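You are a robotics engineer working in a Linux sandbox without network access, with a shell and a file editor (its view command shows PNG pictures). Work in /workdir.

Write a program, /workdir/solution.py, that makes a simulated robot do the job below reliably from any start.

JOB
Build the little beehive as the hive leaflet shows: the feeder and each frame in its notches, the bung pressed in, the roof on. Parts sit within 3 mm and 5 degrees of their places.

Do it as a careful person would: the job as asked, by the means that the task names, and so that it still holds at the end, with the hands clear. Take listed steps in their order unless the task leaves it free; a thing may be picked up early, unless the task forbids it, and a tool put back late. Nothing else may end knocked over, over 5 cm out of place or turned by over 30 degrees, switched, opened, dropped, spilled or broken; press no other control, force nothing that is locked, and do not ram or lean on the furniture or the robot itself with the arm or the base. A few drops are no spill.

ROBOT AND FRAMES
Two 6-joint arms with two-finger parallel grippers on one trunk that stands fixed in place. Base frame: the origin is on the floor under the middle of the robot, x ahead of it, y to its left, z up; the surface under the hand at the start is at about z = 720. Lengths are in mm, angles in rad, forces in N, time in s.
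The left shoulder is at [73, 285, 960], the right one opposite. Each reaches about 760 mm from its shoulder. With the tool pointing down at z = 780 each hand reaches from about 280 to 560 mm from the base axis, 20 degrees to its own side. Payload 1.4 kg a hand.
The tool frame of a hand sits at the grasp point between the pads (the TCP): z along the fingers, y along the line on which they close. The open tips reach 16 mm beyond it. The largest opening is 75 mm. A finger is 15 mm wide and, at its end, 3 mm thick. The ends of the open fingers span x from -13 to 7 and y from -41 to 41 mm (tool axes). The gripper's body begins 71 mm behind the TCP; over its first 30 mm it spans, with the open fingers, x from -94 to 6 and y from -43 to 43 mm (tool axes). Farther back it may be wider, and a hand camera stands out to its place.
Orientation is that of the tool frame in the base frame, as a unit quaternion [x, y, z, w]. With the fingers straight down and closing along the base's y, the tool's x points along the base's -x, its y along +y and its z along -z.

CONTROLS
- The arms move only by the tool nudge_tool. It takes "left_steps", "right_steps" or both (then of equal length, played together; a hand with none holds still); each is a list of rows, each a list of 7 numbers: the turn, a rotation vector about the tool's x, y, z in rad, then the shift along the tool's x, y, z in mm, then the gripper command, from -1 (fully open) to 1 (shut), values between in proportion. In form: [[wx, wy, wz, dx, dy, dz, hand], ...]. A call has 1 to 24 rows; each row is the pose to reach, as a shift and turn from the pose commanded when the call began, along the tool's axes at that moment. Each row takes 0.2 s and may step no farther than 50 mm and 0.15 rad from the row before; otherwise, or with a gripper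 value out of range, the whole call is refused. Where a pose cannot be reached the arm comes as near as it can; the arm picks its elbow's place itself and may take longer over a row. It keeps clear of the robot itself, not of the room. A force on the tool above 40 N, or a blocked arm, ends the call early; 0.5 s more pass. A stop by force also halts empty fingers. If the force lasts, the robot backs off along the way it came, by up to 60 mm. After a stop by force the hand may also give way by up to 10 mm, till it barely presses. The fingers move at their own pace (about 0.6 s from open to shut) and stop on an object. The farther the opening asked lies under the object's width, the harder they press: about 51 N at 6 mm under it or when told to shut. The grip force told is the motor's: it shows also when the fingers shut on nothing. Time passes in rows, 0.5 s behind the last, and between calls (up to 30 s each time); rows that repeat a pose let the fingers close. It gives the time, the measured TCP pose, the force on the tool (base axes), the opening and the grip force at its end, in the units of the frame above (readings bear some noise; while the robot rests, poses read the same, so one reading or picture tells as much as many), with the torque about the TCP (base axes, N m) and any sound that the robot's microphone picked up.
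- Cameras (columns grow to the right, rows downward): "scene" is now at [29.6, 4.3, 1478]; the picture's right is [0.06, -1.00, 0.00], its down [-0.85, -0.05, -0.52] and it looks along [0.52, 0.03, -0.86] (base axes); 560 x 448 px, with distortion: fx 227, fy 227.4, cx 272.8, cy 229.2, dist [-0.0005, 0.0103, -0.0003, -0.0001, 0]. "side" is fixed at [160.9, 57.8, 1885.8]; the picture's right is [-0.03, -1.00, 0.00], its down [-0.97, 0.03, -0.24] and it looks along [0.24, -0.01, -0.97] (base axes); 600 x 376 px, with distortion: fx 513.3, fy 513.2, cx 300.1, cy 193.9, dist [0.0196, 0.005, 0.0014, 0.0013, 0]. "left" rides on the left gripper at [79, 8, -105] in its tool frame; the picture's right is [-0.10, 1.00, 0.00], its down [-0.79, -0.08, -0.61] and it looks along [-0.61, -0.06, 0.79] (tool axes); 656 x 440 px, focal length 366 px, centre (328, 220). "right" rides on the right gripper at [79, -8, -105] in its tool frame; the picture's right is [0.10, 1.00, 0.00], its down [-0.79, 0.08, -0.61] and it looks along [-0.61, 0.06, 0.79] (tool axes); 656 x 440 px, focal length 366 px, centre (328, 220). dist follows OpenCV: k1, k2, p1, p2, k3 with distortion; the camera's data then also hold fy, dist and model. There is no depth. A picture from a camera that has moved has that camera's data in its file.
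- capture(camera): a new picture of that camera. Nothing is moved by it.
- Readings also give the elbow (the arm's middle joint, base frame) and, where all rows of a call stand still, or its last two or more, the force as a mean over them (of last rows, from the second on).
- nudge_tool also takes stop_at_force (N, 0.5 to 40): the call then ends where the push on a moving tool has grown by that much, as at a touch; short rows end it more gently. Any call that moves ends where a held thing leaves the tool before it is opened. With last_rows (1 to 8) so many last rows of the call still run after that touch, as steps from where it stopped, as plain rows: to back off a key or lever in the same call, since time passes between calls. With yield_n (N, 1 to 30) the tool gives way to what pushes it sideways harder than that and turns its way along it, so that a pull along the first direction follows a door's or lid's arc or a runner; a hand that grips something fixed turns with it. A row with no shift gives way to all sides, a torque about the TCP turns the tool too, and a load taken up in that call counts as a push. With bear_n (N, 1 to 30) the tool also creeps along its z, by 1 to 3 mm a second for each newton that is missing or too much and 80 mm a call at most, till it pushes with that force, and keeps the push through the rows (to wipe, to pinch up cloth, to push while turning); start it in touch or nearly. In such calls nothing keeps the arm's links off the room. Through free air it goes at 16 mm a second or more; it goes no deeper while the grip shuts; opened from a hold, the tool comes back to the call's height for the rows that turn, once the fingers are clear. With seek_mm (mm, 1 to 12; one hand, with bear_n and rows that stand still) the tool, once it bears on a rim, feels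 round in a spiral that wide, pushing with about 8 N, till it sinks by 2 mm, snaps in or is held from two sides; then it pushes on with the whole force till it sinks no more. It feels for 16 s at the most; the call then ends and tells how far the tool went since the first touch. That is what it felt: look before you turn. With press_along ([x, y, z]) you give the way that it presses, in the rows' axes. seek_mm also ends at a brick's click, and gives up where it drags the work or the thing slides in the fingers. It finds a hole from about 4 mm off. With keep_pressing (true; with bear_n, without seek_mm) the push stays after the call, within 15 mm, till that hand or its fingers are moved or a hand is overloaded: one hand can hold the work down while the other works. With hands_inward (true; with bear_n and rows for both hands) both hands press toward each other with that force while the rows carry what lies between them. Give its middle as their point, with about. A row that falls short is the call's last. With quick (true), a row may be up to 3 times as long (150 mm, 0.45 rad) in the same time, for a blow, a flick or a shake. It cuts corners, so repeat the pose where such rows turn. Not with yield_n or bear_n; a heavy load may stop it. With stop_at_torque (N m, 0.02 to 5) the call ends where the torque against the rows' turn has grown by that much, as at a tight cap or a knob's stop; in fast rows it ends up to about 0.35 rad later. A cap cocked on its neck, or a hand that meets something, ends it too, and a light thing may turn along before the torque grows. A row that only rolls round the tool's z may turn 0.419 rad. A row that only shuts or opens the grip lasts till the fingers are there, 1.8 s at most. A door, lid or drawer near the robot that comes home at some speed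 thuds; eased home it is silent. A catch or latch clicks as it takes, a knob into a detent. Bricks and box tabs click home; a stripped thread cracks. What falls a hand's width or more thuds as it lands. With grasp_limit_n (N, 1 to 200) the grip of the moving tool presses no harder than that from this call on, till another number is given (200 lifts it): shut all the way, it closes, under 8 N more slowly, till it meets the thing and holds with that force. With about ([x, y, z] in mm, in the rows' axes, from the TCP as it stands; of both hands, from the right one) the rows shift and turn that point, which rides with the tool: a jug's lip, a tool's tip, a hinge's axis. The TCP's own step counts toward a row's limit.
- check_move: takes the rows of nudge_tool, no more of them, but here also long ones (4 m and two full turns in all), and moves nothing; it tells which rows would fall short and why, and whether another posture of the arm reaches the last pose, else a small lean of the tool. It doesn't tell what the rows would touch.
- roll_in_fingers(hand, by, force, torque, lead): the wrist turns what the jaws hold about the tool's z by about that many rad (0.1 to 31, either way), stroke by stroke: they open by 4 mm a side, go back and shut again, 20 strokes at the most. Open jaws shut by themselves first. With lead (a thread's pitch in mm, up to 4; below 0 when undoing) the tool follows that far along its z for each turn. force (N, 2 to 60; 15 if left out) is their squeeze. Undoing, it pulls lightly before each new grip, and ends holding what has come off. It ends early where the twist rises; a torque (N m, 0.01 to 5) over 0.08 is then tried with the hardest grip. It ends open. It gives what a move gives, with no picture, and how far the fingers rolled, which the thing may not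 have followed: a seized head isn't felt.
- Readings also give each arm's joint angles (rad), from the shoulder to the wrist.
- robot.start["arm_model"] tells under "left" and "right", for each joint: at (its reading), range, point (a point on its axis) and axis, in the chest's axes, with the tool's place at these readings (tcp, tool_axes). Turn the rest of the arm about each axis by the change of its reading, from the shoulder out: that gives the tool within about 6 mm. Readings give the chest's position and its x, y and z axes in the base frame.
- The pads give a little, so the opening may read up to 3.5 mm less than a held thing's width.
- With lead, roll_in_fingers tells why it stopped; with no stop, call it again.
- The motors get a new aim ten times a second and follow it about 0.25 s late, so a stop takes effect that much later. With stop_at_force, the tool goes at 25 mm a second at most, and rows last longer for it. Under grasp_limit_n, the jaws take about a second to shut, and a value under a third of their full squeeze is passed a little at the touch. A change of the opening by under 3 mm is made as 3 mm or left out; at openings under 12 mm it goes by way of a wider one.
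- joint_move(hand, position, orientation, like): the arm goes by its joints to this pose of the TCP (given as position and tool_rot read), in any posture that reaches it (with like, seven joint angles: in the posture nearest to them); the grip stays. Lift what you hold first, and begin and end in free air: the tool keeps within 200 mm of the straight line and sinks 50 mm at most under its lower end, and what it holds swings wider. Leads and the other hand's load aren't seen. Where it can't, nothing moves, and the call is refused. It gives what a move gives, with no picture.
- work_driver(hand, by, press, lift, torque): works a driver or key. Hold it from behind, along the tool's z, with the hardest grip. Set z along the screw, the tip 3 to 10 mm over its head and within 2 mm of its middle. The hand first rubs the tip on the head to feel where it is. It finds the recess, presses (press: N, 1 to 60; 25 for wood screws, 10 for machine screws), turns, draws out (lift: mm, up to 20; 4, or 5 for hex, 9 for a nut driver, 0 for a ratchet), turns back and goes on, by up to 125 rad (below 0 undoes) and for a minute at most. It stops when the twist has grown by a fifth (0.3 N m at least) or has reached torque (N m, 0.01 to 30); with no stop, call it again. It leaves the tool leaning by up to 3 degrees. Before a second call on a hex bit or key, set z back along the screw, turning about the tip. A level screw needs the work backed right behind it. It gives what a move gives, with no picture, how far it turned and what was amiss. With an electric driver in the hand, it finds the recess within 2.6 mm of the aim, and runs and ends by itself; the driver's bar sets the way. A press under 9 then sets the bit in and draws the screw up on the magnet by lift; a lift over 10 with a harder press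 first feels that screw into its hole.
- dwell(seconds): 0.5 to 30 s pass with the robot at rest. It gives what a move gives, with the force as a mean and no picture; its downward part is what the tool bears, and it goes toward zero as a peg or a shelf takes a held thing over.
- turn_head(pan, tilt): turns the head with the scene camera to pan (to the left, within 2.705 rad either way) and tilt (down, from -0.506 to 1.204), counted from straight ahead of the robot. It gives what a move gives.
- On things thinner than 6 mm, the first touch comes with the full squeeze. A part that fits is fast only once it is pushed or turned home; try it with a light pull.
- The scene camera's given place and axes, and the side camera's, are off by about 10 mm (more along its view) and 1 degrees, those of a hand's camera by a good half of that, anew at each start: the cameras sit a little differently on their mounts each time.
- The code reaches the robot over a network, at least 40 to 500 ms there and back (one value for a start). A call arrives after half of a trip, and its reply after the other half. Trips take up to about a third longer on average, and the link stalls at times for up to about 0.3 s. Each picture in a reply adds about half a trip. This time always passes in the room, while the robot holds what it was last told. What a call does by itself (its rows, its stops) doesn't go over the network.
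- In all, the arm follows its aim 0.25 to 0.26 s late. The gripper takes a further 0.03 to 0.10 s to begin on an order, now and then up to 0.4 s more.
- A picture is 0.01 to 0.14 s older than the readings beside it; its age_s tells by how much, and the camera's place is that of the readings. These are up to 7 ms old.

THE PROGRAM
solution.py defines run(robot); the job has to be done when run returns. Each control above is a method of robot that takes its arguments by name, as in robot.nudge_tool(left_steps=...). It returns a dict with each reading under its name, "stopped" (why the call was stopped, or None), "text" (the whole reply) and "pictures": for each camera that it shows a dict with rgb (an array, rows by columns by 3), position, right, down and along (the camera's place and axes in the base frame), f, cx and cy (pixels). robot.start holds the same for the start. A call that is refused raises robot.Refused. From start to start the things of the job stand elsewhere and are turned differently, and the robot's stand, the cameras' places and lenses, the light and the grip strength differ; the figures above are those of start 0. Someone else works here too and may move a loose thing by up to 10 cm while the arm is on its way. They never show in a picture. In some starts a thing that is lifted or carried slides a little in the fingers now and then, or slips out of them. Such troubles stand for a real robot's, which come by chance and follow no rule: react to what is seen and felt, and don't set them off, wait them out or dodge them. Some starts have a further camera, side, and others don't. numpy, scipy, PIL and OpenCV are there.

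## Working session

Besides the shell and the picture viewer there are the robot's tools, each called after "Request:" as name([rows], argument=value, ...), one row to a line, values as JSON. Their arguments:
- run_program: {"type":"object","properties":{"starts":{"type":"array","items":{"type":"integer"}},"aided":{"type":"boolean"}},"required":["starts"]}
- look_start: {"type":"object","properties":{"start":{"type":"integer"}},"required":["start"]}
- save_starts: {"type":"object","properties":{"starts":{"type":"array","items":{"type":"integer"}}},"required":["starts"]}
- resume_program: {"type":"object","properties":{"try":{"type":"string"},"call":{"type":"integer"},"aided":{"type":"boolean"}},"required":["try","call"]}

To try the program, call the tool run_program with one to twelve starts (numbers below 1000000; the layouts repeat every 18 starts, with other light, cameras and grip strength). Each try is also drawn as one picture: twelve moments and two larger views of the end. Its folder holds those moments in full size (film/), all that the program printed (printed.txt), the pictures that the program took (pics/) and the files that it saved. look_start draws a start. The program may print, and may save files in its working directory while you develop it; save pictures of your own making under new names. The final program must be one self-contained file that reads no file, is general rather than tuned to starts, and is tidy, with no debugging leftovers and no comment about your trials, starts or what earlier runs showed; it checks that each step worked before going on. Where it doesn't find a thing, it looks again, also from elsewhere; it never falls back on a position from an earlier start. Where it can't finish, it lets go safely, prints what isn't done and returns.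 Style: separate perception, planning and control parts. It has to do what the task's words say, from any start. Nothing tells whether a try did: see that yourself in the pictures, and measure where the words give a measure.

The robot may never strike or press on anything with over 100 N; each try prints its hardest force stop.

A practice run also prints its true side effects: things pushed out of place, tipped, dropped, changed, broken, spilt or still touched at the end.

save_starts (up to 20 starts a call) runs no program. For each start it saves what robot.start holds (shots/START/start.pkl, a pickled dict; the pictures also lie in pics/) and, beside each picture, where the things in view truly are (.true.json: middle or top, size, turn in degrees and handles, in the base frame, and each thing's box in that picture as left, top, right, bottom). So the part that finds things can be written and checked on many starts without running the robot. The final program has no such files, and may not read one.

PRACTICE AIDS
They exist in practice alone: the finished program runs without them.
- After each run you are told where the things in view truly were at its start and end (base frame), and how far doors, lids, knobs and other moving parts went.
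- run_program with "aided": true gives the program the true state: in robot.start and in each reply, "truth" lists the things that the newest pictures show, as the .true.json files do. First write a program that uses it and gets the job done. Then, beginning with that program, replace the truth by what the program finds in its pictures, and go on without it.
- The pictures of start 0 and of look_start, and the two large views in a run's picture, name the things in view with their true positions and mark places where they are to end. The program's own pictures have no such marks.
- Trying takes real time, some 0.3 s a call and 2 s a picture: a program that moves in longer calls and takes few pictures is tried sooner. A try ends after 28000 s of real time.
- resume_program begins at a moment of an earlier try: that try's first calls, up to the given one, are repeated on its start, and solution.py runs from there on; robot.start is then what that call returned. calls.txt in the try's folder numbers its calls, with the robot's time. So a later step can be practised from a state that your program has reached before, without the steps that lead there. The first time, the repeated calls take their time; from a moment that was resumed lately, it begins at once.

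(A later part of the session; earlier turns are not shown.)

```bash
cd /workdir; cat src/g_space.py src/h_moves.py
```

```text
# ======================================================================================
# Planning I: free space and routes through it
# ======================================================================================

# The robot's plate, mast and shoulders, with the room that it keeps round them.
TRUNK = Body([block((-100, 168), (-428, 428), (0, 880)), block((-100, 75), (-75, 75), (0, 1600)),
              *[block((-10, 122), span(238, 362, s), (0, 985)) for s in BOTH]], 0)
TABLE_TOP = Body([block((0, 2000), (-2000, 2000), (0, TABLE))], 0)
# In the axes of the hive's floor: the leaflet behind it and the shelf to its right, and where the table ends.
SURROUNDINGS = Body([*[block((168 + 0.25 * z, 380), (-215, 215), (z, z + 55)) for z in range(0, 275, 55)],
                     block((-700, 700), (-1200, -652), (-700, 1200))], 0)
BEYOND_THE_TABLE = Body([block((-900, -242), (-900, 900), (-99, 99)), block((-900, 900), (-900, -602), (-99, 99))], 0)
# Room that the arms keep out of till they have seen what is there.
UNSEEN = Body([block((150, 2000), (-2000, 2000), (0, 850)), block((560, 2000), (-280, 280), (0, 1000)),
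               block((-500, 2000), (-2000, -640), (0, 2000))], 0)
TRAVEL_GAPS = (18.0, 10.0, 4.0)


def arm_bodies(world, hand, posture=None):
    links = world.links(hand) if posture is None else link_poses(world.value[hand, "base"], posture)
    return [(gripper_body(round(world.width[hand])), links[-1])] + [(body, links[k]) for k, body in LINK_BODIES]


def scenery(world, without=()):
    """Bodies and their poses: what stands round the hive, and all parts but those named."""
    bodies = [(part_of(name).body, world.pose(name)) for name in world.holder if name not in without]
    return bodies + ([(SURROUNDINGS, world.pose("floor"))] if "floor" in world.holder else [])


def obstacles(world, without=()):
    room = [TRUNK, TABLE_TOP] + ([] if world.surveyed else [UNSEEN])
    return [(body, pose()) for body in room] + scenery(world, without)


def distances(points, bodies, limit):
    """Distance of points (any shape) from the nearest body, no more than limit."""
    flat = points.reshape(-1, 3)
    out = np.broadcast_to(limit, points.shape[:-1]).astype(float).ravel()
    low, high = flat.min(0) - out.max(), flat.max(0) + out.max()
    for body, T in bodies:
        middle, half = apply(T, body.middle), np.abs(T[:3, :3]) @ (body.high - body.middle)
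        if (middle + half > low).all() and (middle - half < high).all():
            out = body.distance(apply(inverse(T), flat), out)
    return out.reshape(points.shape[:-1])


class Space:
    """Where one arm may be, among the given bodies and with the given load (a part and its pose in the tool)."""

    def __init__(self, world, hand, bodies, load=None):
        self.hand, self.bodies, self.load = hand, bodies, load
        self.base, self.bias = world.value[hand, "base"], world.bias(hand, world.reading[hand])

    @classmethod
    def now(cls, world, hand):
        name = world.held(hand)
        bodies = obstacles(world, world.pile(name) if name else ()) + arm_bodies(world, OTHER[hand])
        return cls(world, hand, bodies, name and (part_of(name), world.value[name]))

    def solve(self, tools):
        """Postures for tool poses, and how far (rad) they stay from the joints' limits."""
        q = joint_angles(self.base, tools)
        return q, np.where(q[..., 2] > 0.3, joint_margin(q - self.bias), -1.0)

    def tool(self, q):
        return link_poses(self.base, q)[..., -1, :, :]

    def clearance(self, q, width, limit=30.0):
        """For each of several postures, the least gap that the arm and its load leave."""
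        balls = arm_balls(round(width))
        links = link_poses(self.base, q)
        points = np.concatenate([apply(links[:, k], balls[balls[:, 0] == k, 1:4]) for k in (1, 2, 3, 6)], 1)
        radii = balls[:, 4] + 2.0 * (balls[:, 4] > 0)
        gaps = (distances(points, self.bodies, radii + limit) - radii).min(1)
        if self.load:
            part, grip = self.load
            poses, arm = links[:, -1] @ grip, balls[:, 0] < 6
            own = distances(apply(inverse(poses), points[:, arm]), [(part.body, pose())], radii[arm] + limit) - radii[arm]
            gaps = np.min([gaps, own.min(1), distances(apply(poses, part.skin), self.bodies, limit).min(1)], 0)
        return gaps

    def sweep(self, a, b, step=12.0):
        """Postures from a to b, about `step` mm apart."""
        return np.linspace(a, b, 2 + int(travel(a, b) / step))

    def waypoints(self, ends):
        """Postures that a route between two ends may lead through."""
        tools = self.tool(ends)
        ways = [shift(z=up) @ T @ shift(z=-back) for T in tools for up, back in
                ((25, 0), (60, 0), (120, 0), (200, 0), (0, 30), (0, 80), (70, 70), (160, 90))]
        ways += [shift(x, y, 0) @ T for T in tools for x, y in ((-60, 0), (0, 50), (0, -50))]
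        between, margin = self.solve(np.array(ways))
        high = [(heading, lean, 1.75, 1.1, 0, 0) for heading in (-0.9, -0.4, 0, 0.4, 0.9) for lean in (-0.5, 0.05)]
        middles = [ends.mean(0) + [0, -lift, 0, 0, 0, 0] for lift in (0.2, 0.45, 0.7)]
        middles += [end + [0, -lift, 0, 0, 0, 0] for end in ends for lift in (0.3, 0.6)]
        return np.vstack([between[margin > 0.03], high, middles])

    def connect(self, ends, waypoints, width, least_gap):
        """The shortest way through some waypoints that keeps a gap; near its ends it may run closer to things."""
        end_gaps = self.clearance(ends, width)

        def free(postures):
            away = travel(postures[:, None], ends)
            needed = np.minimum(least_gap, (end_gaps - 1.5 + 0.12 * np.maximum(away - 25, 0)).min(1))
            return self.clearance(postures, width) >= needed

        nodes = np.vstack([ends, waypoints[(joint_margin(waypoints - self.bias) > 0.03) & free(waypoints)]])
        lengths = travel(nodes[:, None], nodes) + 40
        tried = np.zeros(lengths.shape, bool)
        for _ in range(150):
            before = dijkstra(lengths, indices=0, return_predecessors=True)[1]
            if before[1] < 0:
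                break
            path = [1]
            while path[0]:
                path.insert(0, before[path[0]])
            for a, b in zip(path, path[1:]):
                if not tried[a, b] and not free(self.sweep(nodes[a], nodes[b], min(16.0, 1.5 * least_gap))).all():
                    lengths[a, b] = lengths[b, a] = np.inf
                    break
                tried[a, b] = tried[b, a] = True
            else:
                return nodes[path]
        return None

    def route(self, start, goal, width):
        """Postures to pass through from start to goal, or None. Narrower ways are tried only where no wide one is."""
        ends = np.array([start, goal])
        waypoints = self.waypoints(ends)
        scattered = np.repeat(ends, 40, 0) + np.random.default_rng(0).normal(size=(80, 6)) * 0.15
        for least_gap, more in itertools.product(TRAVEL_GAPS, (scattered[:0], scattered)):
            route = self.connect(ends, np.vstack([waypoints, more]), width, least_gap)
            if route is not None:
                return route
        return None


def travel(a, b):
    """About how far (mm) the hand moves between two postures."""
    return np.linalg.norm((a - b) * [450, 450, 350, 220, 190, 110], axis=-1)


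def parking(world, hand, others=()):
    """A posture that keeps an arm out of the way, also of these postures of the other arm."""
    postures = np.array([(SIDE[hand] * heading, lean, elbow, wrist, 0, 0) for heading in (0, 0.5, 1.0)
                         for lean, elbow, wrist in ((-0.5, 1.75, 1.3), (-0.3, 1.15, 1.4))])
    bodies = obstacles(world, world.holder) + [body for q in others for body in arm_bodies(world, OTHER[hand], q)]
    return postures[Space(world, hand, bodies).clearance(postures, OPEN_WIDTH, 70.0).argmax()]
# ======================================================================================
# Planning II: which hand takes a part how, and where it changes its grip on the way
# ======================================================================================

APPROACH, POKE_HEIGHT = 55.0, 35.0
TOUCH = 0.15  # kg with which a hand bears on what it is to stay in touch with
YAWS = [turn("z", yaw) for yaw in range(0, 360, 30)]


def offset_of(name, A, B):
    """How far the corners of a part lie apart in two poses, at most."""
    part = part_of(name)
    corners = apply(A, part.body.corners)
    return min(np.linalg.norm(corners - apply(B @ T, part.body.corners), axis=1).max() for T in part.alike)


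def misfit(world, name):
    """How far a part's middle lies beside its place, how far its corners lie above it, and how far it is turned."""
    seat, part = SEATS[name], part_of(name)
    T = inverse(world.pose(seat.base) @ seat.place) @ world.pose(name)
    T = min((T @ alike for alike in part.alike), key=lambda T: abs(yaw_of(T)))
    return (np.linalg.norm((apply(T, part.body.middle) - part.body.middle)[:2]),
            (apply(T, part.body.corners) - part.body.corners)[:, 2].max(), abs(yaw_of(T)))


def is_seated(world, name, slack=0.0):
    return (misfit(world, name) < SEATS[name].limits + slack).all()


def free_height(part, T, bodies):
    """How far a part must rise from T to be clear of the things round it."""
    heights = np.arange(20.0, 140.0, 5.0)
    gaps = distances(apply(T, part.skin) + heights[:, None, None] * UP, bodies, 12.0).min(1)
    return heights[np.argmax(gaps >= min(gaps.max(), 12.0) - 0.5)]


def handover_poses(part):
    """Poses of a part in free air, where both hands can reach it."""
    faces = [turn("x", a) for a in (0, 90, 180, 270)] + [turn("y", a) for a in (90, 270)]
    return [shift(400, 0, 1030) @ turn("z", yaw) @ turn("x", tilt) @ face @ pose(-part.body.middle)
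            for yaw in range(0, 360, 30) for tilt in (0, 30, -30) for face in faces]


def free_places(world, name, rests):
    """Poses in which a part, lying in one of the given ways, has room on the table or on the left board."""
    part, bodies, floor = part_of(name), obstacles(world, world.pile(name)), world.pose("floor")
    spots = [shift(x, y, BOARD - TABLE) for x in (-130, -70, 0) for y in (320, 390)]
    if part.body.radius < 100:
        spots += [shift(x, y) for x in (-170, -110, 0) for y in (-500, -430, -170, -80, 80, 170)]
    poses = [floor @ spot @ yaw @ rest for spot in spots for yaw in YAWS for rest in rests]
    return [T for T in poses if distances(apply(shift(z=16) @ T, part.skin), bodies, 15.0).min() > 14]


def resting_poses(world, name):
    """Where a part can be set down upright, to be taken anew."""
    if name == "crown":
        return [world.pose("box") @ shift(z=BOX_HEIGHT) @ yaw for yaw in YAWS]
    return [] if name == "slide" else free_places(world, name, part_of(name).rests[:1])


@functools.lru_cache(maxsize=None)
def pair_cost(giving, taking):
    """Cost of one hand joining the other on a part; infinite where they would touch."""
    balls = arm_balls(round(taking.opening))
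    balls = balls[balls[:, 0] == 6]
    bodies = [gripper_body(round(giving.opening)), gripper_body(round(giving.width))]
    bodies += [body for link, body in LINK_BODIES if link == 6]
    poses = [inverse(giving.T @ shift(z=-a)) @ taking.T @ shift(z=-b) for a, b in ((0, 0), (0, 20), (0, 50), (20, 0), (50, 0))]
    gaps = distances(apply(np.array(poses), balls[:, 1:4]), [(body, pose()) for body in bodies], balls[:, 4] + 20)
    least = (gaps - balls[:, 4]).min()
    return np.inf if least < 6 else (20 - least) / 14


class Stop:
    """A pose of a part on its way, where a hand takes it or lets it go, and the pose near it that is clear of all."""

    def __init__(self, T, clear=None, in_air=False):
        self.T, self.clear, self.in_air = T, T if in_air else clear, in_air


Leg = collections.namedtuple("Leg", "hand grasp start end")


class Itinerary:
    """Finds the cheapest way to bring a part to one of several goals; the first grasp may come askew.

    Costs are first reckoned from reach alone. Clearance is only checked for the way that looks
    best, over and over, until that way proves free."""

    def __init__(self, world, name, goals, askew=0, shunned=(), caution=1.0):
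        self.world, self.name, self.part, self.askew = world, name, part_of(name), askew
        self.holder = world.holder[name] if world.holder[name] in SIDE else None
        self.grasps = list(self.part.grasps)
        self.least_margin, self.least_gap = (0.0, 0.0) if self.holder else (0.06 * caution, 1.2 * caution)
        if self.holder:
            width = world.width[self.holder]
            near = min(self.grasps, key=lambda g: abs(g.width - width) + gap(g.T, inverse(world.value[name]))[0])
            self.grasps.append(Grasp(inverse(world.value[name]), near.width, near.opening, 0.0))
        self.bodies = obstacles(world, world.pile(name))
        self.stops, self.costs, self.checked = [], {hand: [] for hand in SIDE}, set()
        self.add([Stop(world.pose(name) @ turn("z", askew)), *goals])
        self.goals = np.arange(1, len(self.stops))
        self.pairs = np.zeros((len(self.grasps),) * 2)
        for hand, failed in shunned:
            apart = np.array([gap(failed.T, grasp.T) for grasp in self.grasps])
            self.costs[hand] += 1.5 * np.exp(-((apart / 20) ** 2).sum(1))

    def add(self, stops):
        tools = np.array([stop.T for stop in stops])[:, None] @ np.array([grasp.T for grasp in self.grasps])
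        for hand in SIDE:
            space = Space(self.world, hand, ())
            q, margin = space.solve(tools)
            margin = np.minimum(margin, space.solve(tools @ shift(z=-APPROACH))[1])
            cost = 4 * np.maximum(0.3 - margin, 0) + 0.1 * q[..., 4] ** 2 + 0.03 * q[..., 5] ** 2
            cost = np.where(margin > self.least_margin, cost + 0.5 * np.array([g.cost for g in self.grasps]), np.inf)
            self.costs[hand] = np.vstack([*self.costs[hand], *cost])
        self.stops += stops

    def check(self, s, hand, g):
        """Works out the true cost of a grasp at a stop, and of the next cheapest ones there too."""
        stop, costs = self.stops[s], self.costs[hand][s]
        if stop.clear is None:
            stop.clear = shift(z=free_height(self.part, stop.T, self.bodies)) @ stop.T
        askew = 0 if s else self.askew
        around = Space(self.world, hand, self.bodies)
        itself = Space(self.world, hand, [(self.part.body, stop.T @ turn("z", -askew))] * (self.name != "bung"))
        for k in [g, *[k for k in np.argsort(costs) if (s, hand, k) not in self.checked and k != g][:5]]:
            self.checked.add((s, hand, k))
            if np.isfinite(costs[k]):
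                grasp = self.grasps[k].turned(askew)
                T = stop.T @ grasp.T
                coming = itself.solve(np.array([T @ shift(z=-d) for d in (0, 10, 22, 36, APPROACH)]))[0]
                rising, margin = around.solve(np.array([blend(stop.T, stop.clear, t) for t in (0.3, 0.6, 1)]) @ grasp.T)
                own = itself.clearance(coming, grasp.opening, 4.0).min() if k < len(self.part.grasps) else 4.0
                other = min(around.clearance(coming, grasp.opening, 7.0).min(), around.clearance(rising, grasp.width, 7.0).min())
                free = min(own, other) > self.least_gap and margin.min() > self.least_margin
                costs[k] += 0.2 * (4 - own) + 0.04 * (7 - other) ** 2 + 2 * max(0.2 - margin.min(), 0) if free else np.inf

    def arms_meet(self, s, giver, g, taker, k):
        stop, width = self.stops[s], self.grasps[k].opening
        space = Space(self.world, giver, ())
        links = link_poses(space.base, space.solve(stop.T @ self.grasps[g].T)[0])
        space = Space(self.world, taker, [(body, links[link]) for link, body in LINK_BODIES])
        tools = np.array([stop.T @ self.grasps[k].T @ shift(z=-d) for d in (0, APPROACH)])
        return space.clearance(space.solve(tools)[0], width).min() < 12

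    def cheapest(self, changes):
        """The best way with so many changes of grip, as legs: (hand, grasp, stop it is brought to)."""
        in_air = np.array([stop.in_air for stop in self.stops])
        usable = np.arange(len(self.stops)) > self.goals[-1]
        ways = {hand: [(self.costs[hand][s, g], [(hand, g, s)])
                       for g, s in enumerate(self.goals[self.costs[hand][self.goals].argmin(0)])] for hand in SIDE}
        for _ in range(changes):
            longer = {hand: [(np.inf, [])] * len(self.grasps) for hand in SIDE}
            for giver, taker in itertools.product(SIDE, SIDE):
                taking = self.costs[taker] + [cost for cost, _ in ways[taker]]
                stops = np.flatnonzero(usable & (~in_air | (giver != taker)) & np.isfinite(taking.min(1) + self.costs[giver].min(1)))
                grips = np.flatnonzero(np.isfinite(taking[stops]).any(0))
                if len(stops):
                    total = (self.costs[giver][stops, :, None] + taking[np.ix_(stops, grips)][:, None]
                             + np.where(in_air[stops, None, None], self.pairs[:, grips], 0.5))
                    for g, options in enumerate(total.transpose(1, 0, 2)):
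                        s, k = np.unravel_index(options.argmin(), options.shape)
                        if options[s, k] < longer[giver][g][0]:
                            longer[giver][g] = (options[s, k], [(giver, g, stops[s])] + ways[taker][grips[k]][1])
            ways = longer
        if self.holder:
            return ways[self.holder][-1]
        return min(((cost + self.costs[hand][0, g], legs) for hand in SIDE for g, (cost, legs) in enumerate(ways[hand])),
                   key=lambda way: way[0])

    def proves_free(self, legs):
        starts = [None if self.holder else 0] + [s for _, _, s in legs]
        for (giver, g, s), (taker, k, _) in zip(legs, legs[1:]):
            if self.stops[s].in_air and ("pairs", g) not in self.checked:
                self.checked.add(("pairs", g))
                self.pairs[g] = [pair_cost(self.grasps[g], other) for other in self.grasps]
                return False
        unchecked = [(s, hand, g) for (hand, g, end), start in zip(legs, starts) for s in (start, end)
                     if s is not None and (s, hand, g) not in self.checked]
        for entry in unchecked:
            if entry not in self.checked:
                self.check(*entry)
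        for (giver, g, s), (taker, k, _) in zip(legs, legs[1:]):
            if not unchecked and self.stops[s].in_air and self.arms_meet(s, giver, g, taker, k):
                self.costs[taker][s, k] = np.inf
                return False
        return not unchecked

    def plan(self, most_changes=2):
        for changes in range(most_changes + 1):
            if changes == 1:
                self.add([Stop(T) for T in resting_poses(self.world, self.name)]
                         + [Stop(T, in_air=True) for T in handover_poses(self.part)])
            for _ in range(400):
                cost, legs = self.cheapest(changes)
                if not np.isfinite(cost):
                    break
                if self.proves_free(legs):
                    self.cost = cost
                    return [Leg(hand, self.grasps[g].turned(0 if k else self.askew), self.stops[start], self.stops[s])
                            for k, ((hand, g, s), start) in enumerate(zip(legs, [0] + [s for _, _, s in legs]))]
        return None


def plan_legs(world, name, shunned=()):
    """The legs of a part's way to its seat; None where there is no way."""
    seat = SEATS[name]
    place = world.pose(seat.base) @ seat.place
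    goals = [Stop(place @ T, place @ seat.hover @ T) for T in part_of(name).alike]
    turnable = name == "crown" and world.holder[name] not in SIDE
    for caution, askew in itertools.product((1.0, 0.4), (0, 15, -15, 30, -30, 42, -42) if turnable else (0,)):
        legs = Itinerary(world, name, goals, askew, shunned, caution).plan()
        if legs:
            return legs
    return None


def plan_put_away(world, name):
    """The leg by which a held part is laid down on a free place: as it can rest, or else as it is held."""
    held = pose(rotation=world.pose(name)[:3, :3])
    for rests in (part_of(name).rests, [shift(z=-apply(held, part_of(name).body.corners)[:, 2].min()) @ held]):
        goals = [Stop(T) for T in free_places(world, name, rests)]
        legs = goals and Itinerary(world, name, goals).plan(0)
        if legs:
            return legs[0]
    return None


# Poses of shut fingers whose tips touch the origin from above.
POKES = np.array([grasp.T for yaw in range(0, 180, 15)
                  for grasp in pinches((0, 0, 0), turn("z", yaw)[:3, 1], -UP, 0, range(0, 51, 10))])


class Poke(collections.namedtuple("Poke", "hand spot lean shifts weight")):
    """Shut fingers that lean so are set on a spot of a part, and drawn through these shifts with this weight (kg)."""

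    def tool(self, part_pose):
        return pose((part_pose @ self.spot)[:3, 3]) @ self.lean


def top_of(world, name):
    """The point of a part's top that lies over its middle; None for a hollow part."""
    body, T = part_of(name).body, world.pose(name)
    line = apply(T, body.middle) + np.arange(body.radius, -body.radius, -0.2)[:, None] * UP
    inside = np.min([solid.depth(apply(inverse(T), line)) for solid in body.solids], 0) < 0
    return line[inside.argmax()] if inside.any() else None


def plan_poke(world, name, point, shifts=np.zeros((1, 3)), weight=0.0):
    """The hand and the pose in which shut fingers press on a point of a part with the least strain, and stay
    free while they draw it through these shifts; None if there is none."""
    spaces, options = {hand: Space(world, hand, obstacles(world, world.pile(name))) for hand in SIDE}, []
    way = np.array([pose(point + offset) for offset in (*shifts, *(shifts[[0, -1]] + POKE_HEIGHT * UP))])
    for hand, poke in itertools.product(SIDE, POKES):
        q, margin = spaces[hand].solve(way @ poke)
        if margin.min() > 0.04:
            lag = np.abs(sag(q[0], 1.0))
            options.append((lag.max() + 0.4 * lag[3:].sum() + 0.2 * max(0.3 - margin.min(), 0), hand, poke, q))
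    for _, hand, poke, q in sorted(options, key=lambda option: option[0]):
        if spaces[hand].clearance(q, 0, 5.0).min() > 3:
            return Poke(hand, inverse(world.pose(name)) @ pose(point), poke, shifts, weight)
    return None


def is_graspable(world, name, T):
    """Whether a part that lies at T has a grasp that is well in reach and clear of the things round it."""
    bodies, grasps = obstacles(world, world.pile(name)), part_of(name).grasps
    for hand, opening in itertools.product(SIDE, {grasp.opening for grasp in grasps}):
        space = Space(world, hand, bodies)
        q, margin = space.solve(np.array([T @ grasp.T for grasp in grasps if grasp.opening == opening]))
        if (margin > 0.25).any() and space.clearance(q[margin > 0.25], opening, 8.0).max() > 2:
            return True
    return False


def drag_holds(world, name, ways):
    """The holds by which fingertips can draw a part, the best first: where they stand, which of these directions it
    can go in, how far they move before it follows, how far it is drawn at most, and the weight (kg) to bear with.
    They pull on a handle from behind; on a bare top they slip a little, and would slide downhill."""
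    part, T = part_of(name), world.pose(name)
    firm = 0.4 + 2 * part.mass
    if len(part.hooks):
        near, far = sorted(apply(T, part.hooks), key=lambda point: point[0])
        pull = (near - far) * [1, 1, 0]
        homeward = ways @ unit(pull) > 0.85
        return [(far, homeward, 0.2 * pull, np.inf, TOUCH), (near + 0.1 * (far - near), homeward, 0 * pull, 62.0, firm)]
    normal = T[:3, np.abs(T[2, :3]).argmax()]
    return [(top_of(world, name), ways @ normal * normal[2] < 0.1, np.zeros(3), np.inf, firm)]


def plan_drag(world, name, step=12.0):
    """The poke by which a low part that no grasp reaches is drawn into the open; None if there is none."""
    part, T = part_of(name), world.pose(name)
    skin, size = apply(T, part.skin), part.body.high - part.body.low
    if top_of(world, name) is None or size[np.abs(T[2, :3]).argmax()] > size.min():
        return None
    shifts = np.array([(x, y, 0) for x in step * np.arange(-15, 16) for y in step * np.arange(-15, 16)])
    moves, start = shifts - shifts[:, None], len(shifts) // 2
    bodies = [(TRUNK, pose()), (BEYOND_THE_TABLE, world.pose("floor"))] + scenery(world, world.pile(name))
    gaps = distances(skin + 4 * UP + shifts[:, None], bodies, 15.0).min(1)
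    lengths = np.linalg.norm(moves, axis=2)
    lengths *= (lengths < 1.5 * step) * (gaps > min(gaps[start], 3) - 1) * (1 + (15 - gaps) / 5)
    worth_trying = (np.abs(shifts).max(1) < 4 * step) | ~(shifts / step % 2).any(1)
    graspable = functools.cache(lambda goal: is_graspable(world, name, pose(shifts[goal]) @ T))
    for point, possible, slack, farthest, weight in drag_holds(world, name, unit(moves)):
        costs, before = dijkstra(lengths * possible, indices=start, return_predecessors=True)
        for goal in np.argsort(costs)[1:np.isfinite(costs).sum()]:
            if worth_trying[goal] and graspable(goal):
                path = [goal]
                while path[0] != start:
                    path.insert(0, before[path[0]])
                way = [shifts[k] + slack for k in path[1:] if np.linalg.norm(shifts[k]) < farthest]
                poke = plan_poke(world, name, point, np.array([shifts[start], *way]), weight)
                if poke:
                    return poke
    return None
```

```bash
cd /workdir; cat src/j_arms.py src/m_hands.py
```

```text
# ======================================================================================
# Control I: moving the arms and the fingers
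# ======================================================================================

MOST_ROWS = 24
MOST_LEAD = 0.07  # rad by which a joint is urged on against a drag
EMPTY = 4.0  # fingers that shut to less than this hold nothing


class Mishap(Exception):
    """Something did not go as planned; the step is taken up anew from what is then seen."""


class Astray(Mishap):
    """The hive is not where it was believed to be."""


class Adrift(Mishap):
    """It is not known how a held part lies in the fingers."""


def grip_command(width):
    return float(np.clip(1 - 2 * width / OPEN_WIDTH, -1, 1))


class Arms:
    """Sends the arms to true poses. The commands lead the soft joints by what load and friction take away."""

    def __init__(self, robot, world):
        self.robot, self.world = robot, world
        self.grip, self.drag, self.snapped = {hand: -1.0 for hand in SIDE}, {}, False
        self._take(robot.start)
        self.aim = {hand: self._aim_at(hand, world.reading[hand]) for hand in SIDE}

    def _take(self, reply):
        self.reply = reply
        self.snapped |= any(sound in reply["text"].partition("heard:")[2] for sound in ("snap", "click"))
        for hand in SIDE:
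            told = pose(reply[f"{hand}_position"], Rotation.from_quat(reply[f"{hand}_tool_rot"]).as_matrix())
            self.world.told[hand] = told
            self.world.read(hand, told)
            self.world.width[hand] = float(reply[f"{hand}_width"])

    def _aim_at(self, hand, reading):
        """The pose to command so that the joints come to read so."""
        return link_poses(shoulder(hand), within_limits(reading - sag(reading, *self.world.load[hand])))[-1]

    def _nudge(self, hand, aims):
        """One call through these aims; gives why it stopped early, or None."""
        twists = [to_twist(inverse(self.aim[hand]) @ aim) for aim in aims]
        rows = [[*map(float, v[3:]), *map(float, v[:3]), self.grip[hand]] for v in twists]
        try:
            self._take(self.robot.nudge_tool(**{f"{hand}_steps": rows}))
        except self.robot.Refused as refusal:
            raise Mishap(f"a move of the {hand} arm was refused: {refusal}")
        self.aim[hand] = aims[-1]
        return self.reply["stopped"]

    def _play(self, hand, aims, step):
        """Passes through finely spaced aims, `step` mm a row."""
        while len(aims):
            rows, last, k = [], self.aim[hand], 0
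            while k < len(aims) and len(rows) < MOST_ROWS:
                ahead = [max(mm / step, degrees / min(7.5, 0.22 * step)) for mm, degrees in
                         (gap(last, aim) for aim in aims[k:k + 40])]
                if ahead[0] > 1:
                    last = blend(last, aims[k], 0.95 / ahead[0])
                else:
                    k += next((n for n, size in enumerate(ahead) if size > 1), len(ahead))
                    last = aims[k - 1]
                rows.append(last)
            aims = aims[k:]
            stopped = self._nudge(hand, rows)
            if stopped:
                return stopped
        return None

    def _follow(self, hand, postures, step, touching=False):
        """Passes through true postures. In free air, where the arm comes to rest also corrects its next commands."""
        readings = [self.world.reading[hand]] + [self.world.reading_for(hand, q) for q in postures]
        self.drag[hand] = np.clip(readings[-1] - readings[-3:][0], -FRICTION, FRICTION)
        stopped = self._play(hand, [self._aim_at(hand, reading + self.drag[hand]) for reading in readings[1:]], step)
        if stopped:
            self.world.bear(hand, max(self.world.load[hand][0], 0.0))
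        if stopped or not touching:
            self._correct_aim(hand)
        if stopped:
            raise Mishap(f"the {hand} arm was {stopped}")

    def _correct_aim(self, hand):
        """Takes the last command for one that brings the arm to where it has come to rest."""
        felt = self._aim_at(hand, self.world.reading[hand] + self.drag[hand])
        self.aim[hand] = blend(self.aim[hand], felt, 0.5 if gap(self.aim[hand], felt)[0] < 5 else 1.0)

    def go(self, hand, posture, opening=None):
        """Goes to a posture by a free route; the fingers may change their opening on the way."""
        space = Space.now(self.world, hand)
        route = space.route(self.world.posture(hand), posture, max(self.world.width[hand], opening or 0))
        if route is None or space.clearance(posture[None], opening or self.world.width[hand])[0] < -3:
            raise Mishap(f"no free route for the {hand} arm")
        for number, (a, b) in enumerate(zip(route, route[1:]), 2):
            if opening and number == len(route):
                self.grip[hand] = grip_command(opening)
            self._follow(hand, space.sweep(a, b, 8.0)[1:], 30.0 if space.load else 42.0)
            if gap(self.world.pose(hand), space.tool(b))[0] > 25:
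                raise Mishap(f"the {hand} arm fell short on its route")

    def line(self, hand, tool, step=20.0, touching=False, weight=None):
        """Goes straight to a tool pose. With a weight (kg), the hand first takes so much of its part's weight;
        less than none presses the part down."""
        start = self.world.pose(hand)
        if weight is not None:
            self.world.bear(hand, weight)
        shares = np.linspace(0, 1, 2 + int(max(gap(start, tool)) / 5))[weight is None:]
        postures = joint_angles(self.world.value[hand, "base"], np.array([blend(start, tool, share) for share in shares]))
        self._follow(hand, postures, step, touching)

    def glide(self, hand, shifts):
        """Draws the fingertips slowly through these shifts, and lets them sink with what they stand on.
        Each command leads by as much as the drag has kept the joints behind so far."""
        world, lead = self.world, 0.0
        base, start = world.value[hand, "base"], world.pose(hand)
        for offset in (*shifts[1:], shifts[-1], shifts[-1]):
            tool = pose(offset) @ start
            self._follow(hand, joint_angles(base, tool)[None] + lead, 8.0, touching=True)
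            sunk = min(apply(world.pose(hand), FINGERTIP)[2] - apply(tool, FINGERTIP)[2], 0)
            lead = np.clip(lead + joint_angles(base, shift(z=sunk) @ tool) - world.posture(hand), -MOST_LEAD, MOST_LEAD)

    def bear(self, hand, weight):
        self.line(hand, self.world.pose(hand), step=12.0, touching=True, weight=weight)

    def push(self, hand, weight):
        """Presses down with so much weight (kg) for a moment, unless the robot ends the push before."""
        world, posture, load = self.world, self.world.posture(hand), self.world.load[hand]

        def aim(share):
            world.bear(hand, -share * weight)
            return self._aim_at(hand, world.reading_for(hand, posture))

        mm, degrees = gap(self.aim[hand], aim(1.0))
        rising = [aim(share) for share in np.linspace(0, 1, 2 + int(max(mm / 40, degrees / 7)))[1:]]
        world.load[hand] = load
        if self._nudge(hand, [*rising, rising[-1], *rising[::-1], self.aim[hand]]):
            self.aim[hand] = world.told[hand]

    def stray(self, hand, tool, back, points):
        """How far points that ride with the tool lie from their places at a tool pose: across `back`, and along it."""
        error = apply(self.world.pose(hand), points) - apply(tool, points)
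        along = error @ back
        return np.linalg.norm(error - np.outer(along, back), axis=1).max(), along.mean()

    def line_up(self, hand, tool, back, points, tolerance, tries=4):
        """Goes to a tool pose in free air, over and over till the points lie in line with their places."""
        for _ in range(tries):
            across, along = self.stray(hand, tool, back, points)
            if across < tolerance and abs(along) < 2.5:
                break
            self.line(hand, tool, step=12.0)
            if gap(self.world.pose(hand), tool)[0] > 12:
                raise Mishap(f"something holds the {hand} hand back")

    def feel(self, hand, tool, back, points, shortfall):
        """Goes slowly to a tool pose that may bring a touch; tells if the points got there but for the shortfall.
        A hand that stays behind is urged on once, since the joints' friction can hold it back too."""
        self.line(hand, tool, step=6.5, touching=True)
        if shortfall < self.stray(hand, tool, back, points)[1] < shortfall + 4:
            self._correct_aim(hand)
            self.line(hand, tool, step=6.5, touching=True)
        return self.stray(hand, tool, back, points)[1] < shortfall

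    def is_close(self, hand):
        """Whether an arm is so close to something that it may touch it."""
        return Space.now(self.world, hand).clearance(self.world.posture(hand)[None], self.world.width[hand])[0] < 8

    def park(self, hand, others=()):
        posture = parking(self.world, hand, others)
        if travel(self.world.posture(hand), posture) > 40:
            self.go(hand, posture)

    def make_way(self, hand, tools):
        """Parks an arm if it is in the way of these poses of the other hand."""
        space = Space(self.world, OTHER[hand], arm_bodies(self.world, hand))
        others = space.solve(tools)[0]
        if space.clearance(others, OPEN_WIDTH, 60.0).min() < 55:
            self.park(hand, others)

    def fingers(self, hand, width):
        """Sets the opening; 0 shuts the fingers on what lies between them."""
        self.grip[hand] = grip_command(width)
        self._nudge(hand, [self.aim[hand]] * 3)
        for _ in range(3):
            before = self.world.width[hand]
            if abs(before - width) < 2.0 or width == 0 and self.reply[f"{hand}_grasp_force"] > 25:
                break
            self._nudge(hand, [self.aim[hand]])
            if abs(self.world.width[hand] - before) < 0.4:
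                break
# ======================================================================================
# Control III: taking, passing on and fitting parts
# ======================================================================================

FINGERTIPS = np.array([(x, y, 15.0) for x in (-10, 5) for y in (-15, 15)])
BLOCKED = 4.5  # mm that a hand stays behind its goal when something is in its way
PUSHES = (2.2, 2.7, 3.2, 3.7, 4.2)  # kg with which a tight part is pressed home
# Where a part is aimed, beside its place, after it has been blocked so many times.
DODGES = [shift(x, y) for x, y in ((0, 0), (0, 0), (-1.5, 0), (1.5, 0), (0, 1.5), (0, -1.5), (-2.5, 0), (2.5, 0))]


class Handler:
    def __init__(self, world, arms, eyes, scout):
        self.world, self.arms, self.eyes, self.scout = world, arms, eyes, scout
        self.failed_grasps, self.refusals = collections.defaultdict(list), collections.Counter()

    def go_to(self, hand, tool, opening=None):
        posture, margin = Space.now(self.world, hand).solve(tool)
        if margin < -0.05:
            raise Mishap(f"the {hand} arm cannot reach its goal")
        self.arms.go(hand, posture, opening)

    def tool_for(self, name, T):
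        """The pose of the hand that brings its part to T."""
        return T @ inverse(self.world.value[name])

    def back_off(self, hand):
        self.arms.line(hand, self.world.pose(hand) @ shift(z=-APPROACH))

    # ---- taking

    def confirm(self, hand, name):
        """Looks at a part once more before it is taken; tells if it still lies where it was believed to."""
        world, before = self.world, self.world.pose(name)
        picture = self.eyes.shoot(hand)
        self.eyes.see_landmark(hand, picture, [name])
        if world.holder[name] in SIDE:
            if not self.eyes.see_held(hand, picture, name):
                raise Mishap(f"the {name} is not seen in the other hand")
            return True
        world.doubt(name, doubt_about(part_of(name).body.middle, 1.5, 1.0))
        if not self.eyes.see(hand, picture, name, GOOD_FIT, [[(name, lying_doubt(part_of(name), before, 6, 5))]]):
            views, zone = [View(world, hand, picture)], around(middle_of(world, name), 130)
            sightings = search(views, name, lying_poses(world, name), *zone, [before])
            if not sightings or sightings[0].rating < 0.5 or offset_of(name, sightings[0].T, before) > 6:
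                self.scout.lose(name)
                self.scout.believe(name, sightings)
                self.scout.settle(name, hand, views, zone, sightings)
                return False
            self.eyes.see(hand, picture, name, 0.45)
        return offset_of(name, world.pose(name), before) < 12

    def take(self, hand, name, grasp):
        """Grips a part; tells if it did, or if the part was found elsewhere and a new plan is needed."""
        world, arms, giver = self.world, self.arms, self.world.holder[name]
        self.go_to(hand, world.pose(name) @ grasp.coming @ shift(z=-APPROACH), grasp.opening)
        if abs(world.width[hand] - grasp.opening) > 2.5:
            arms.fingers(hand, grasp.opening)
        if not self.confirm(hand, name):
            return False
        self.failed_grasps[name].append((hand, grasp))
        tool = world.pose(name) @ grasp.coming
        back = -tool[:3, 2]
        arms.line_up(hand, tool @ shift(z=-min(grasp.depth + 4, APPROACH - 6)), back, FINGERTIPS, 2.0)
        for left in np.arange(0, grasp.depth - 5, 16)[::-1]:
            if not arms.feel(hand, tool @ shift(z=-left), back, FINGERTIPS, BLOCKED + 1):
                self.back_off(hand)
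                raise Mishap(f"the {hand} fingers met something on their way to the {name}")
        arms.line_up(hand, tool, back, FINGERTIPS, 2.0, tries=2)
        arms.fingers(hand, 0)
        if grasp.askew:
            world.put(name, world.pose(name) @ turn("z", grasp.askew), doubt_about(grasp.T, 6, 3))
        if not -4.5 < world.width[hand] - grasp.width < 3.5:
            arms.fingers(hand, grasp.opening)
            self.back_off(hand)
            world.doubt(name, doubt_about(grasp.T, 5, 5))
            raise Mishap(f"the {hand} fingers did not close on the {name} as they should")
        self.failed_grasps[name].pop()
        if giver in SIDE:
            arms.bear(giver, 0.0)
        else:
            self.scout.last_rest[name] = world.pose(name)
        world.hand_to(name, hand, doubt_about(grasp.T, (0.7, 4, 0.7), (4, 1.5, 4)))
        world.take_fact(hand, name, inverse(grasp.T), doubt_about(grasp.T, (20, 0.7, 20), (1, 20, 1)))
        if giver in SIDE:
            arms.bear(hand, part_of(name).mass)
            arms.fingers(giver, min(world.width[giver] + 20, OPEN_WIDTH))
            self.back_off(giver)
        return True

    def check_load(self, hand, base=None):
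        """Feels and looks how the held part lies in the fingers now, and where its base is; tells which was seen."""
        name = self.world.held(hand)
        if self.world.width[hand] < EMPTY:
            raise Mishap(f"the {name} has slipped out of the {hand} hand")
        picture = self.eyes.shoot(hand)
        return base and self.eyes.see_base(hand, picture, base), self.eyes.see_held(hand, picture, name)

    def lift(self, hand, rise):
        """Takes the held part's weight and moves it by `rise`, out from among the things round it."""
        mass = part_of(self.world.held(hand)).mass
        self.arms.line(hand, pose(rise) @ self.world.pose(hand), step=14.0, weight=mass)
        self.check_load(hand)

    def get_clear(self, hand):
        """Lets a hand bear just the weight of its part, and lifts that part if it is on its way into its seat.
        A hand that should hold nothing lets go of what it has caught, and draws back from what it may touch."""
        name = self.world.held(hand)
        if name:
            beside, above, _ = misfit(self.world, name)
            rise = max(SEATS[name].hover[2, 3] - above, 0) * (beside < 25)
            self.arms.line(hand, shift(z=rise) @ self.world.pose(hand), step=14.0, weight=part_of(name).mass)
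        else:
            self.world.bear(hand, 0.0)
            if self.arms.grip[hand] == 1 and self.world.width[hand] > EMPTY:
                self.arms.fingers(hand, min(self.world.width[hand] + 15, OPEN_WIDTH))
            if self.arms.is_close(hand):
                self.arms.line(hand, self.world.pose(hand) @ shift(z=-25))

    # ---- letting go

    def release(self, hand, opening, holder, doubt):
        world = self.world
        self.arms.bear(hand, 0.0)
        world.hand_to(world.held(hand), holder, doubt)
        self.arms.fingers(hand, opening)
        world.strain(hand, False)
        self.back_off(hand)

    def set_down(self, hand, grasp, stop):
        """Puts the held part down on the way, to be taken anew."""
        name = self.world.held(hand)
        self.go_to(hand, self.tool_for(name, stop.clear))
        self.check_load(hand)
        self.arms.line(hand, self.tool_for(name, shift(z=8) @ stop.T))
        self.arms.line(hand, self.tool_for(name, shift(z=-2) @ stop.T), step=5.0, touching=True)
        self.arms.bear(hand, -TOUCH)
        self.release(hand, grasp.opening, None, doubt_about(part_of(name).body.middle, 2, 2))

    # ---- working with the shut fingertips

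    def hover(self, name, poke):
        """Shuts the fingers in free air, and brings them over their spot on a part."""
        hand, tool = poke.hand, poke.tool(self.world.pose(name))
        if self.arms.is_close(hand):
            self.arms.park(hand)
        self.arms.fingers(hand, 0)
        if self.world.width[hand] > EMPTY:
            raise Mishap(f"something is between the {hand} fingers")
        self.arms.make_way(OTHER[hand], np.array([tool, shift(z=POKE_HEIGHT) @ tool]))
        self.go_to(hand, shift(z=POKE_HEIGHT) @ tool)

    def touch(self, name, poke):
        """Sets the shut fingertips down on their spot."""
        tool = poke.tool(self.world.pose(name))
        self.arms.line_up(poke.hand, shift(z=9) @ tool, UP, FINGERTIP[None], 1.5)
        self.arms.line(poke.hand, shift(z=-2) @ tool, step=6.0, touching=True)
        self.arms.bear(poke.hand, -2 * TOUCH)

    def rise(self, hand):
        self.arms.bear(hand, 0.0)
        self.arms.line(hand, shift(z=POKE_HEIGHT) @ self.world.pose(hand))

    def drag(self, name):
        """Draws a part that no grasp reaches into the open, where it is looked for anew."""
        world, poke = self.world, plan_drag(self.world, name)
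        if poke is None:
            self.scout.lose(name)
            raise Mishap(f"the {name} is out of reach")
        self.hover(name, poke)
        if self.confirm(poke.hand, name):
            self.touch(name, poke)
            self.arms.bear(poke.hand, -poke.weight)
            self.arms.glide(poke.hand, poke.shifts)
            world.put(name, pose(poke.shifts[-1]) @ world.pose(name), spread(10, 10))
            self.scout.last_rest[name] = world.pose(name)
            self.rise(poke.hand)
            self.scout.lose(name)

    def press_in(self, name):
        """Presses a part that lies in its seat home, ever harder; tells if it was heard to snap in."""
        poke = plan_poke(self.world, name, top_of(self.world, name))
        if poke is None:
            raise Mishap(f"no hand can press on the {name}")
        self.hover(name, poke)
        for weight in PUSHES:
            picture = self.eyes.shoot(poke.hand)
            self.eyes.see_base(poke.hand, picture, SEATS[name].base)
            if self.eyes.see(poke.hand, picture, name, 0.5) is False:
                self.scout.lose(name, fallen=True)
                raise Mishap(f"the {name} is not seen in its place")
            self.touch(name, poke)
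            self.arms.push(poke.hand, weight)
            self.rise(poke.hand)
            if self.arms.snapped:
                return True
        return False

    # ---- fitting

    def post_watcher(self, hand, name, tools):
        """Sets the free hand's camera where it sees the held part and its seat together; tells if it could."""
        world, seat, watcher = self.world, SEATS[name], OTHER[hand]
        body, place = part_of(name).body, world.pose(seat.base) @ seat.place
        corners = itertools.product(*np.c_[body.low, body.high][:2], (seat.watched - 25, seat.watched + 40))
        postures = Space(world, hand, ()).solve(np.array(tools))[0]
        wish = Wish(apply(place, np.array(list(corners))), 150 + body.radius, (0.7, 0.5 * SIDE[hand], -0.6),
                    world.pile("floor") + [name], avoid=[body for q in postures for body in arm_bodies(world, hand, q)])
        try:
            self.scout.place_camera(watcher, wish)
        except Mishap:
            return False
        return True

    def look_at_seat(self, hand, watched, first=False):
        name = self.world.held(hand)
        base = SEATS[name].base
        seen = [self.check_load(hand, base)]
        if watched:
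            picture = self.eyes.shoot(OTHER[hand])
            seen.append((self.eyes.see_base(OTHER[hand], picture, base), self.eyes.see_held(OTHER[hand], picture, name)))
            if first and self.eyes.is_turned_round(OTHER[hand], picture, name):
                raise Mishap(f"the {name} is held the wrong way round")
        base_seen, part_seen = zip(*seen)
        if False in base_seen and not any(base_seen):
            raise Astray(f"the {base} is not where it was")
        if False in part_seen and not any(part_seen):
            raise Adrift(f"the {name} is not seen in the {hand} hand")

    def feel_way_in(self, hand, tools, points):
        """Moves through tool poses that may bring a touch; tells if nothing blocked the way."""
        return all(self.arms.feel(hand, tool, UP, points, BLOCKED + 2 * (tool is tools[-1])) for tool in tools)

    def install(self, hand, grasp, stop):
        """Brings the held part into its place and lets it go there."""
        world, arms, name = self.world, self.arms, self.world.held(hand)
        seat, part = SEATS[name], part_of(name)
        facing = inverse(world.pose(seat.base) @ seat.place) @ stop.T

        def tool(offset):
            return self.tool_for(name, world.pose(seat.base) @ seat.place @ offset @ facing)

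        def corners():
            return apply(world.value[name], part.body.corners)

        self.go_to(hand, tool(seat.hover))
        watched = self.post_watcher(hand, name, [tool(pose()), tool(pose()) @ shift(z=-APPROACH - 15), tool(seat.hover)])
        self.look_at_seat(hand, watched, first=True)
        arms.line_up(hand, tool(seat.hover), UP, corners(), 1.8 if seat.lead_in else 3.5)
        if not self.feel_way_in(hand, [tool(offset) for offset in seat.lead_in], corners()):
            raise Mishap(f"the {name} met something on its way into the {seat.base}")
        blocks = 0
        for attempt in range(len(DODGES)):
            entry, *steps = [DODGES[blocks] @ offset for offset in (seat.entry, *seat.steps[:-1])] + seat.steps[-1:]
            world.strain(hand, False)
            arms.line(hand, tool(entry), step=14.0, weight=part.mass)
            self.look_at_seat(hand, watched)
            arms.line_up(hand, tool(entry), UP, corners(), seat.play)
            if not self.feel_way_in(hand, [tool(step) for step in steps], corners()):
                blocks += 1
                continue
            arms.bear(hand, -TOUCH)
            world.strain(hand, True)
            self.look_at_seat(hand, watched)
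            if is_seated(world, name, (0.12 * attempt - 0.4 * seat.limits[0], part.body.radius / 50 - 0.6, 0)):
                self.release(hand, grasp.opening, seat.base, doubt_about(part.body.middle, 1.2, 1.0))
                return
        self.refusals[name] += 1
        raise (Mishap if self.refusals[name] % 2 else Adrift)(f"the {name} did not go into its place")
```

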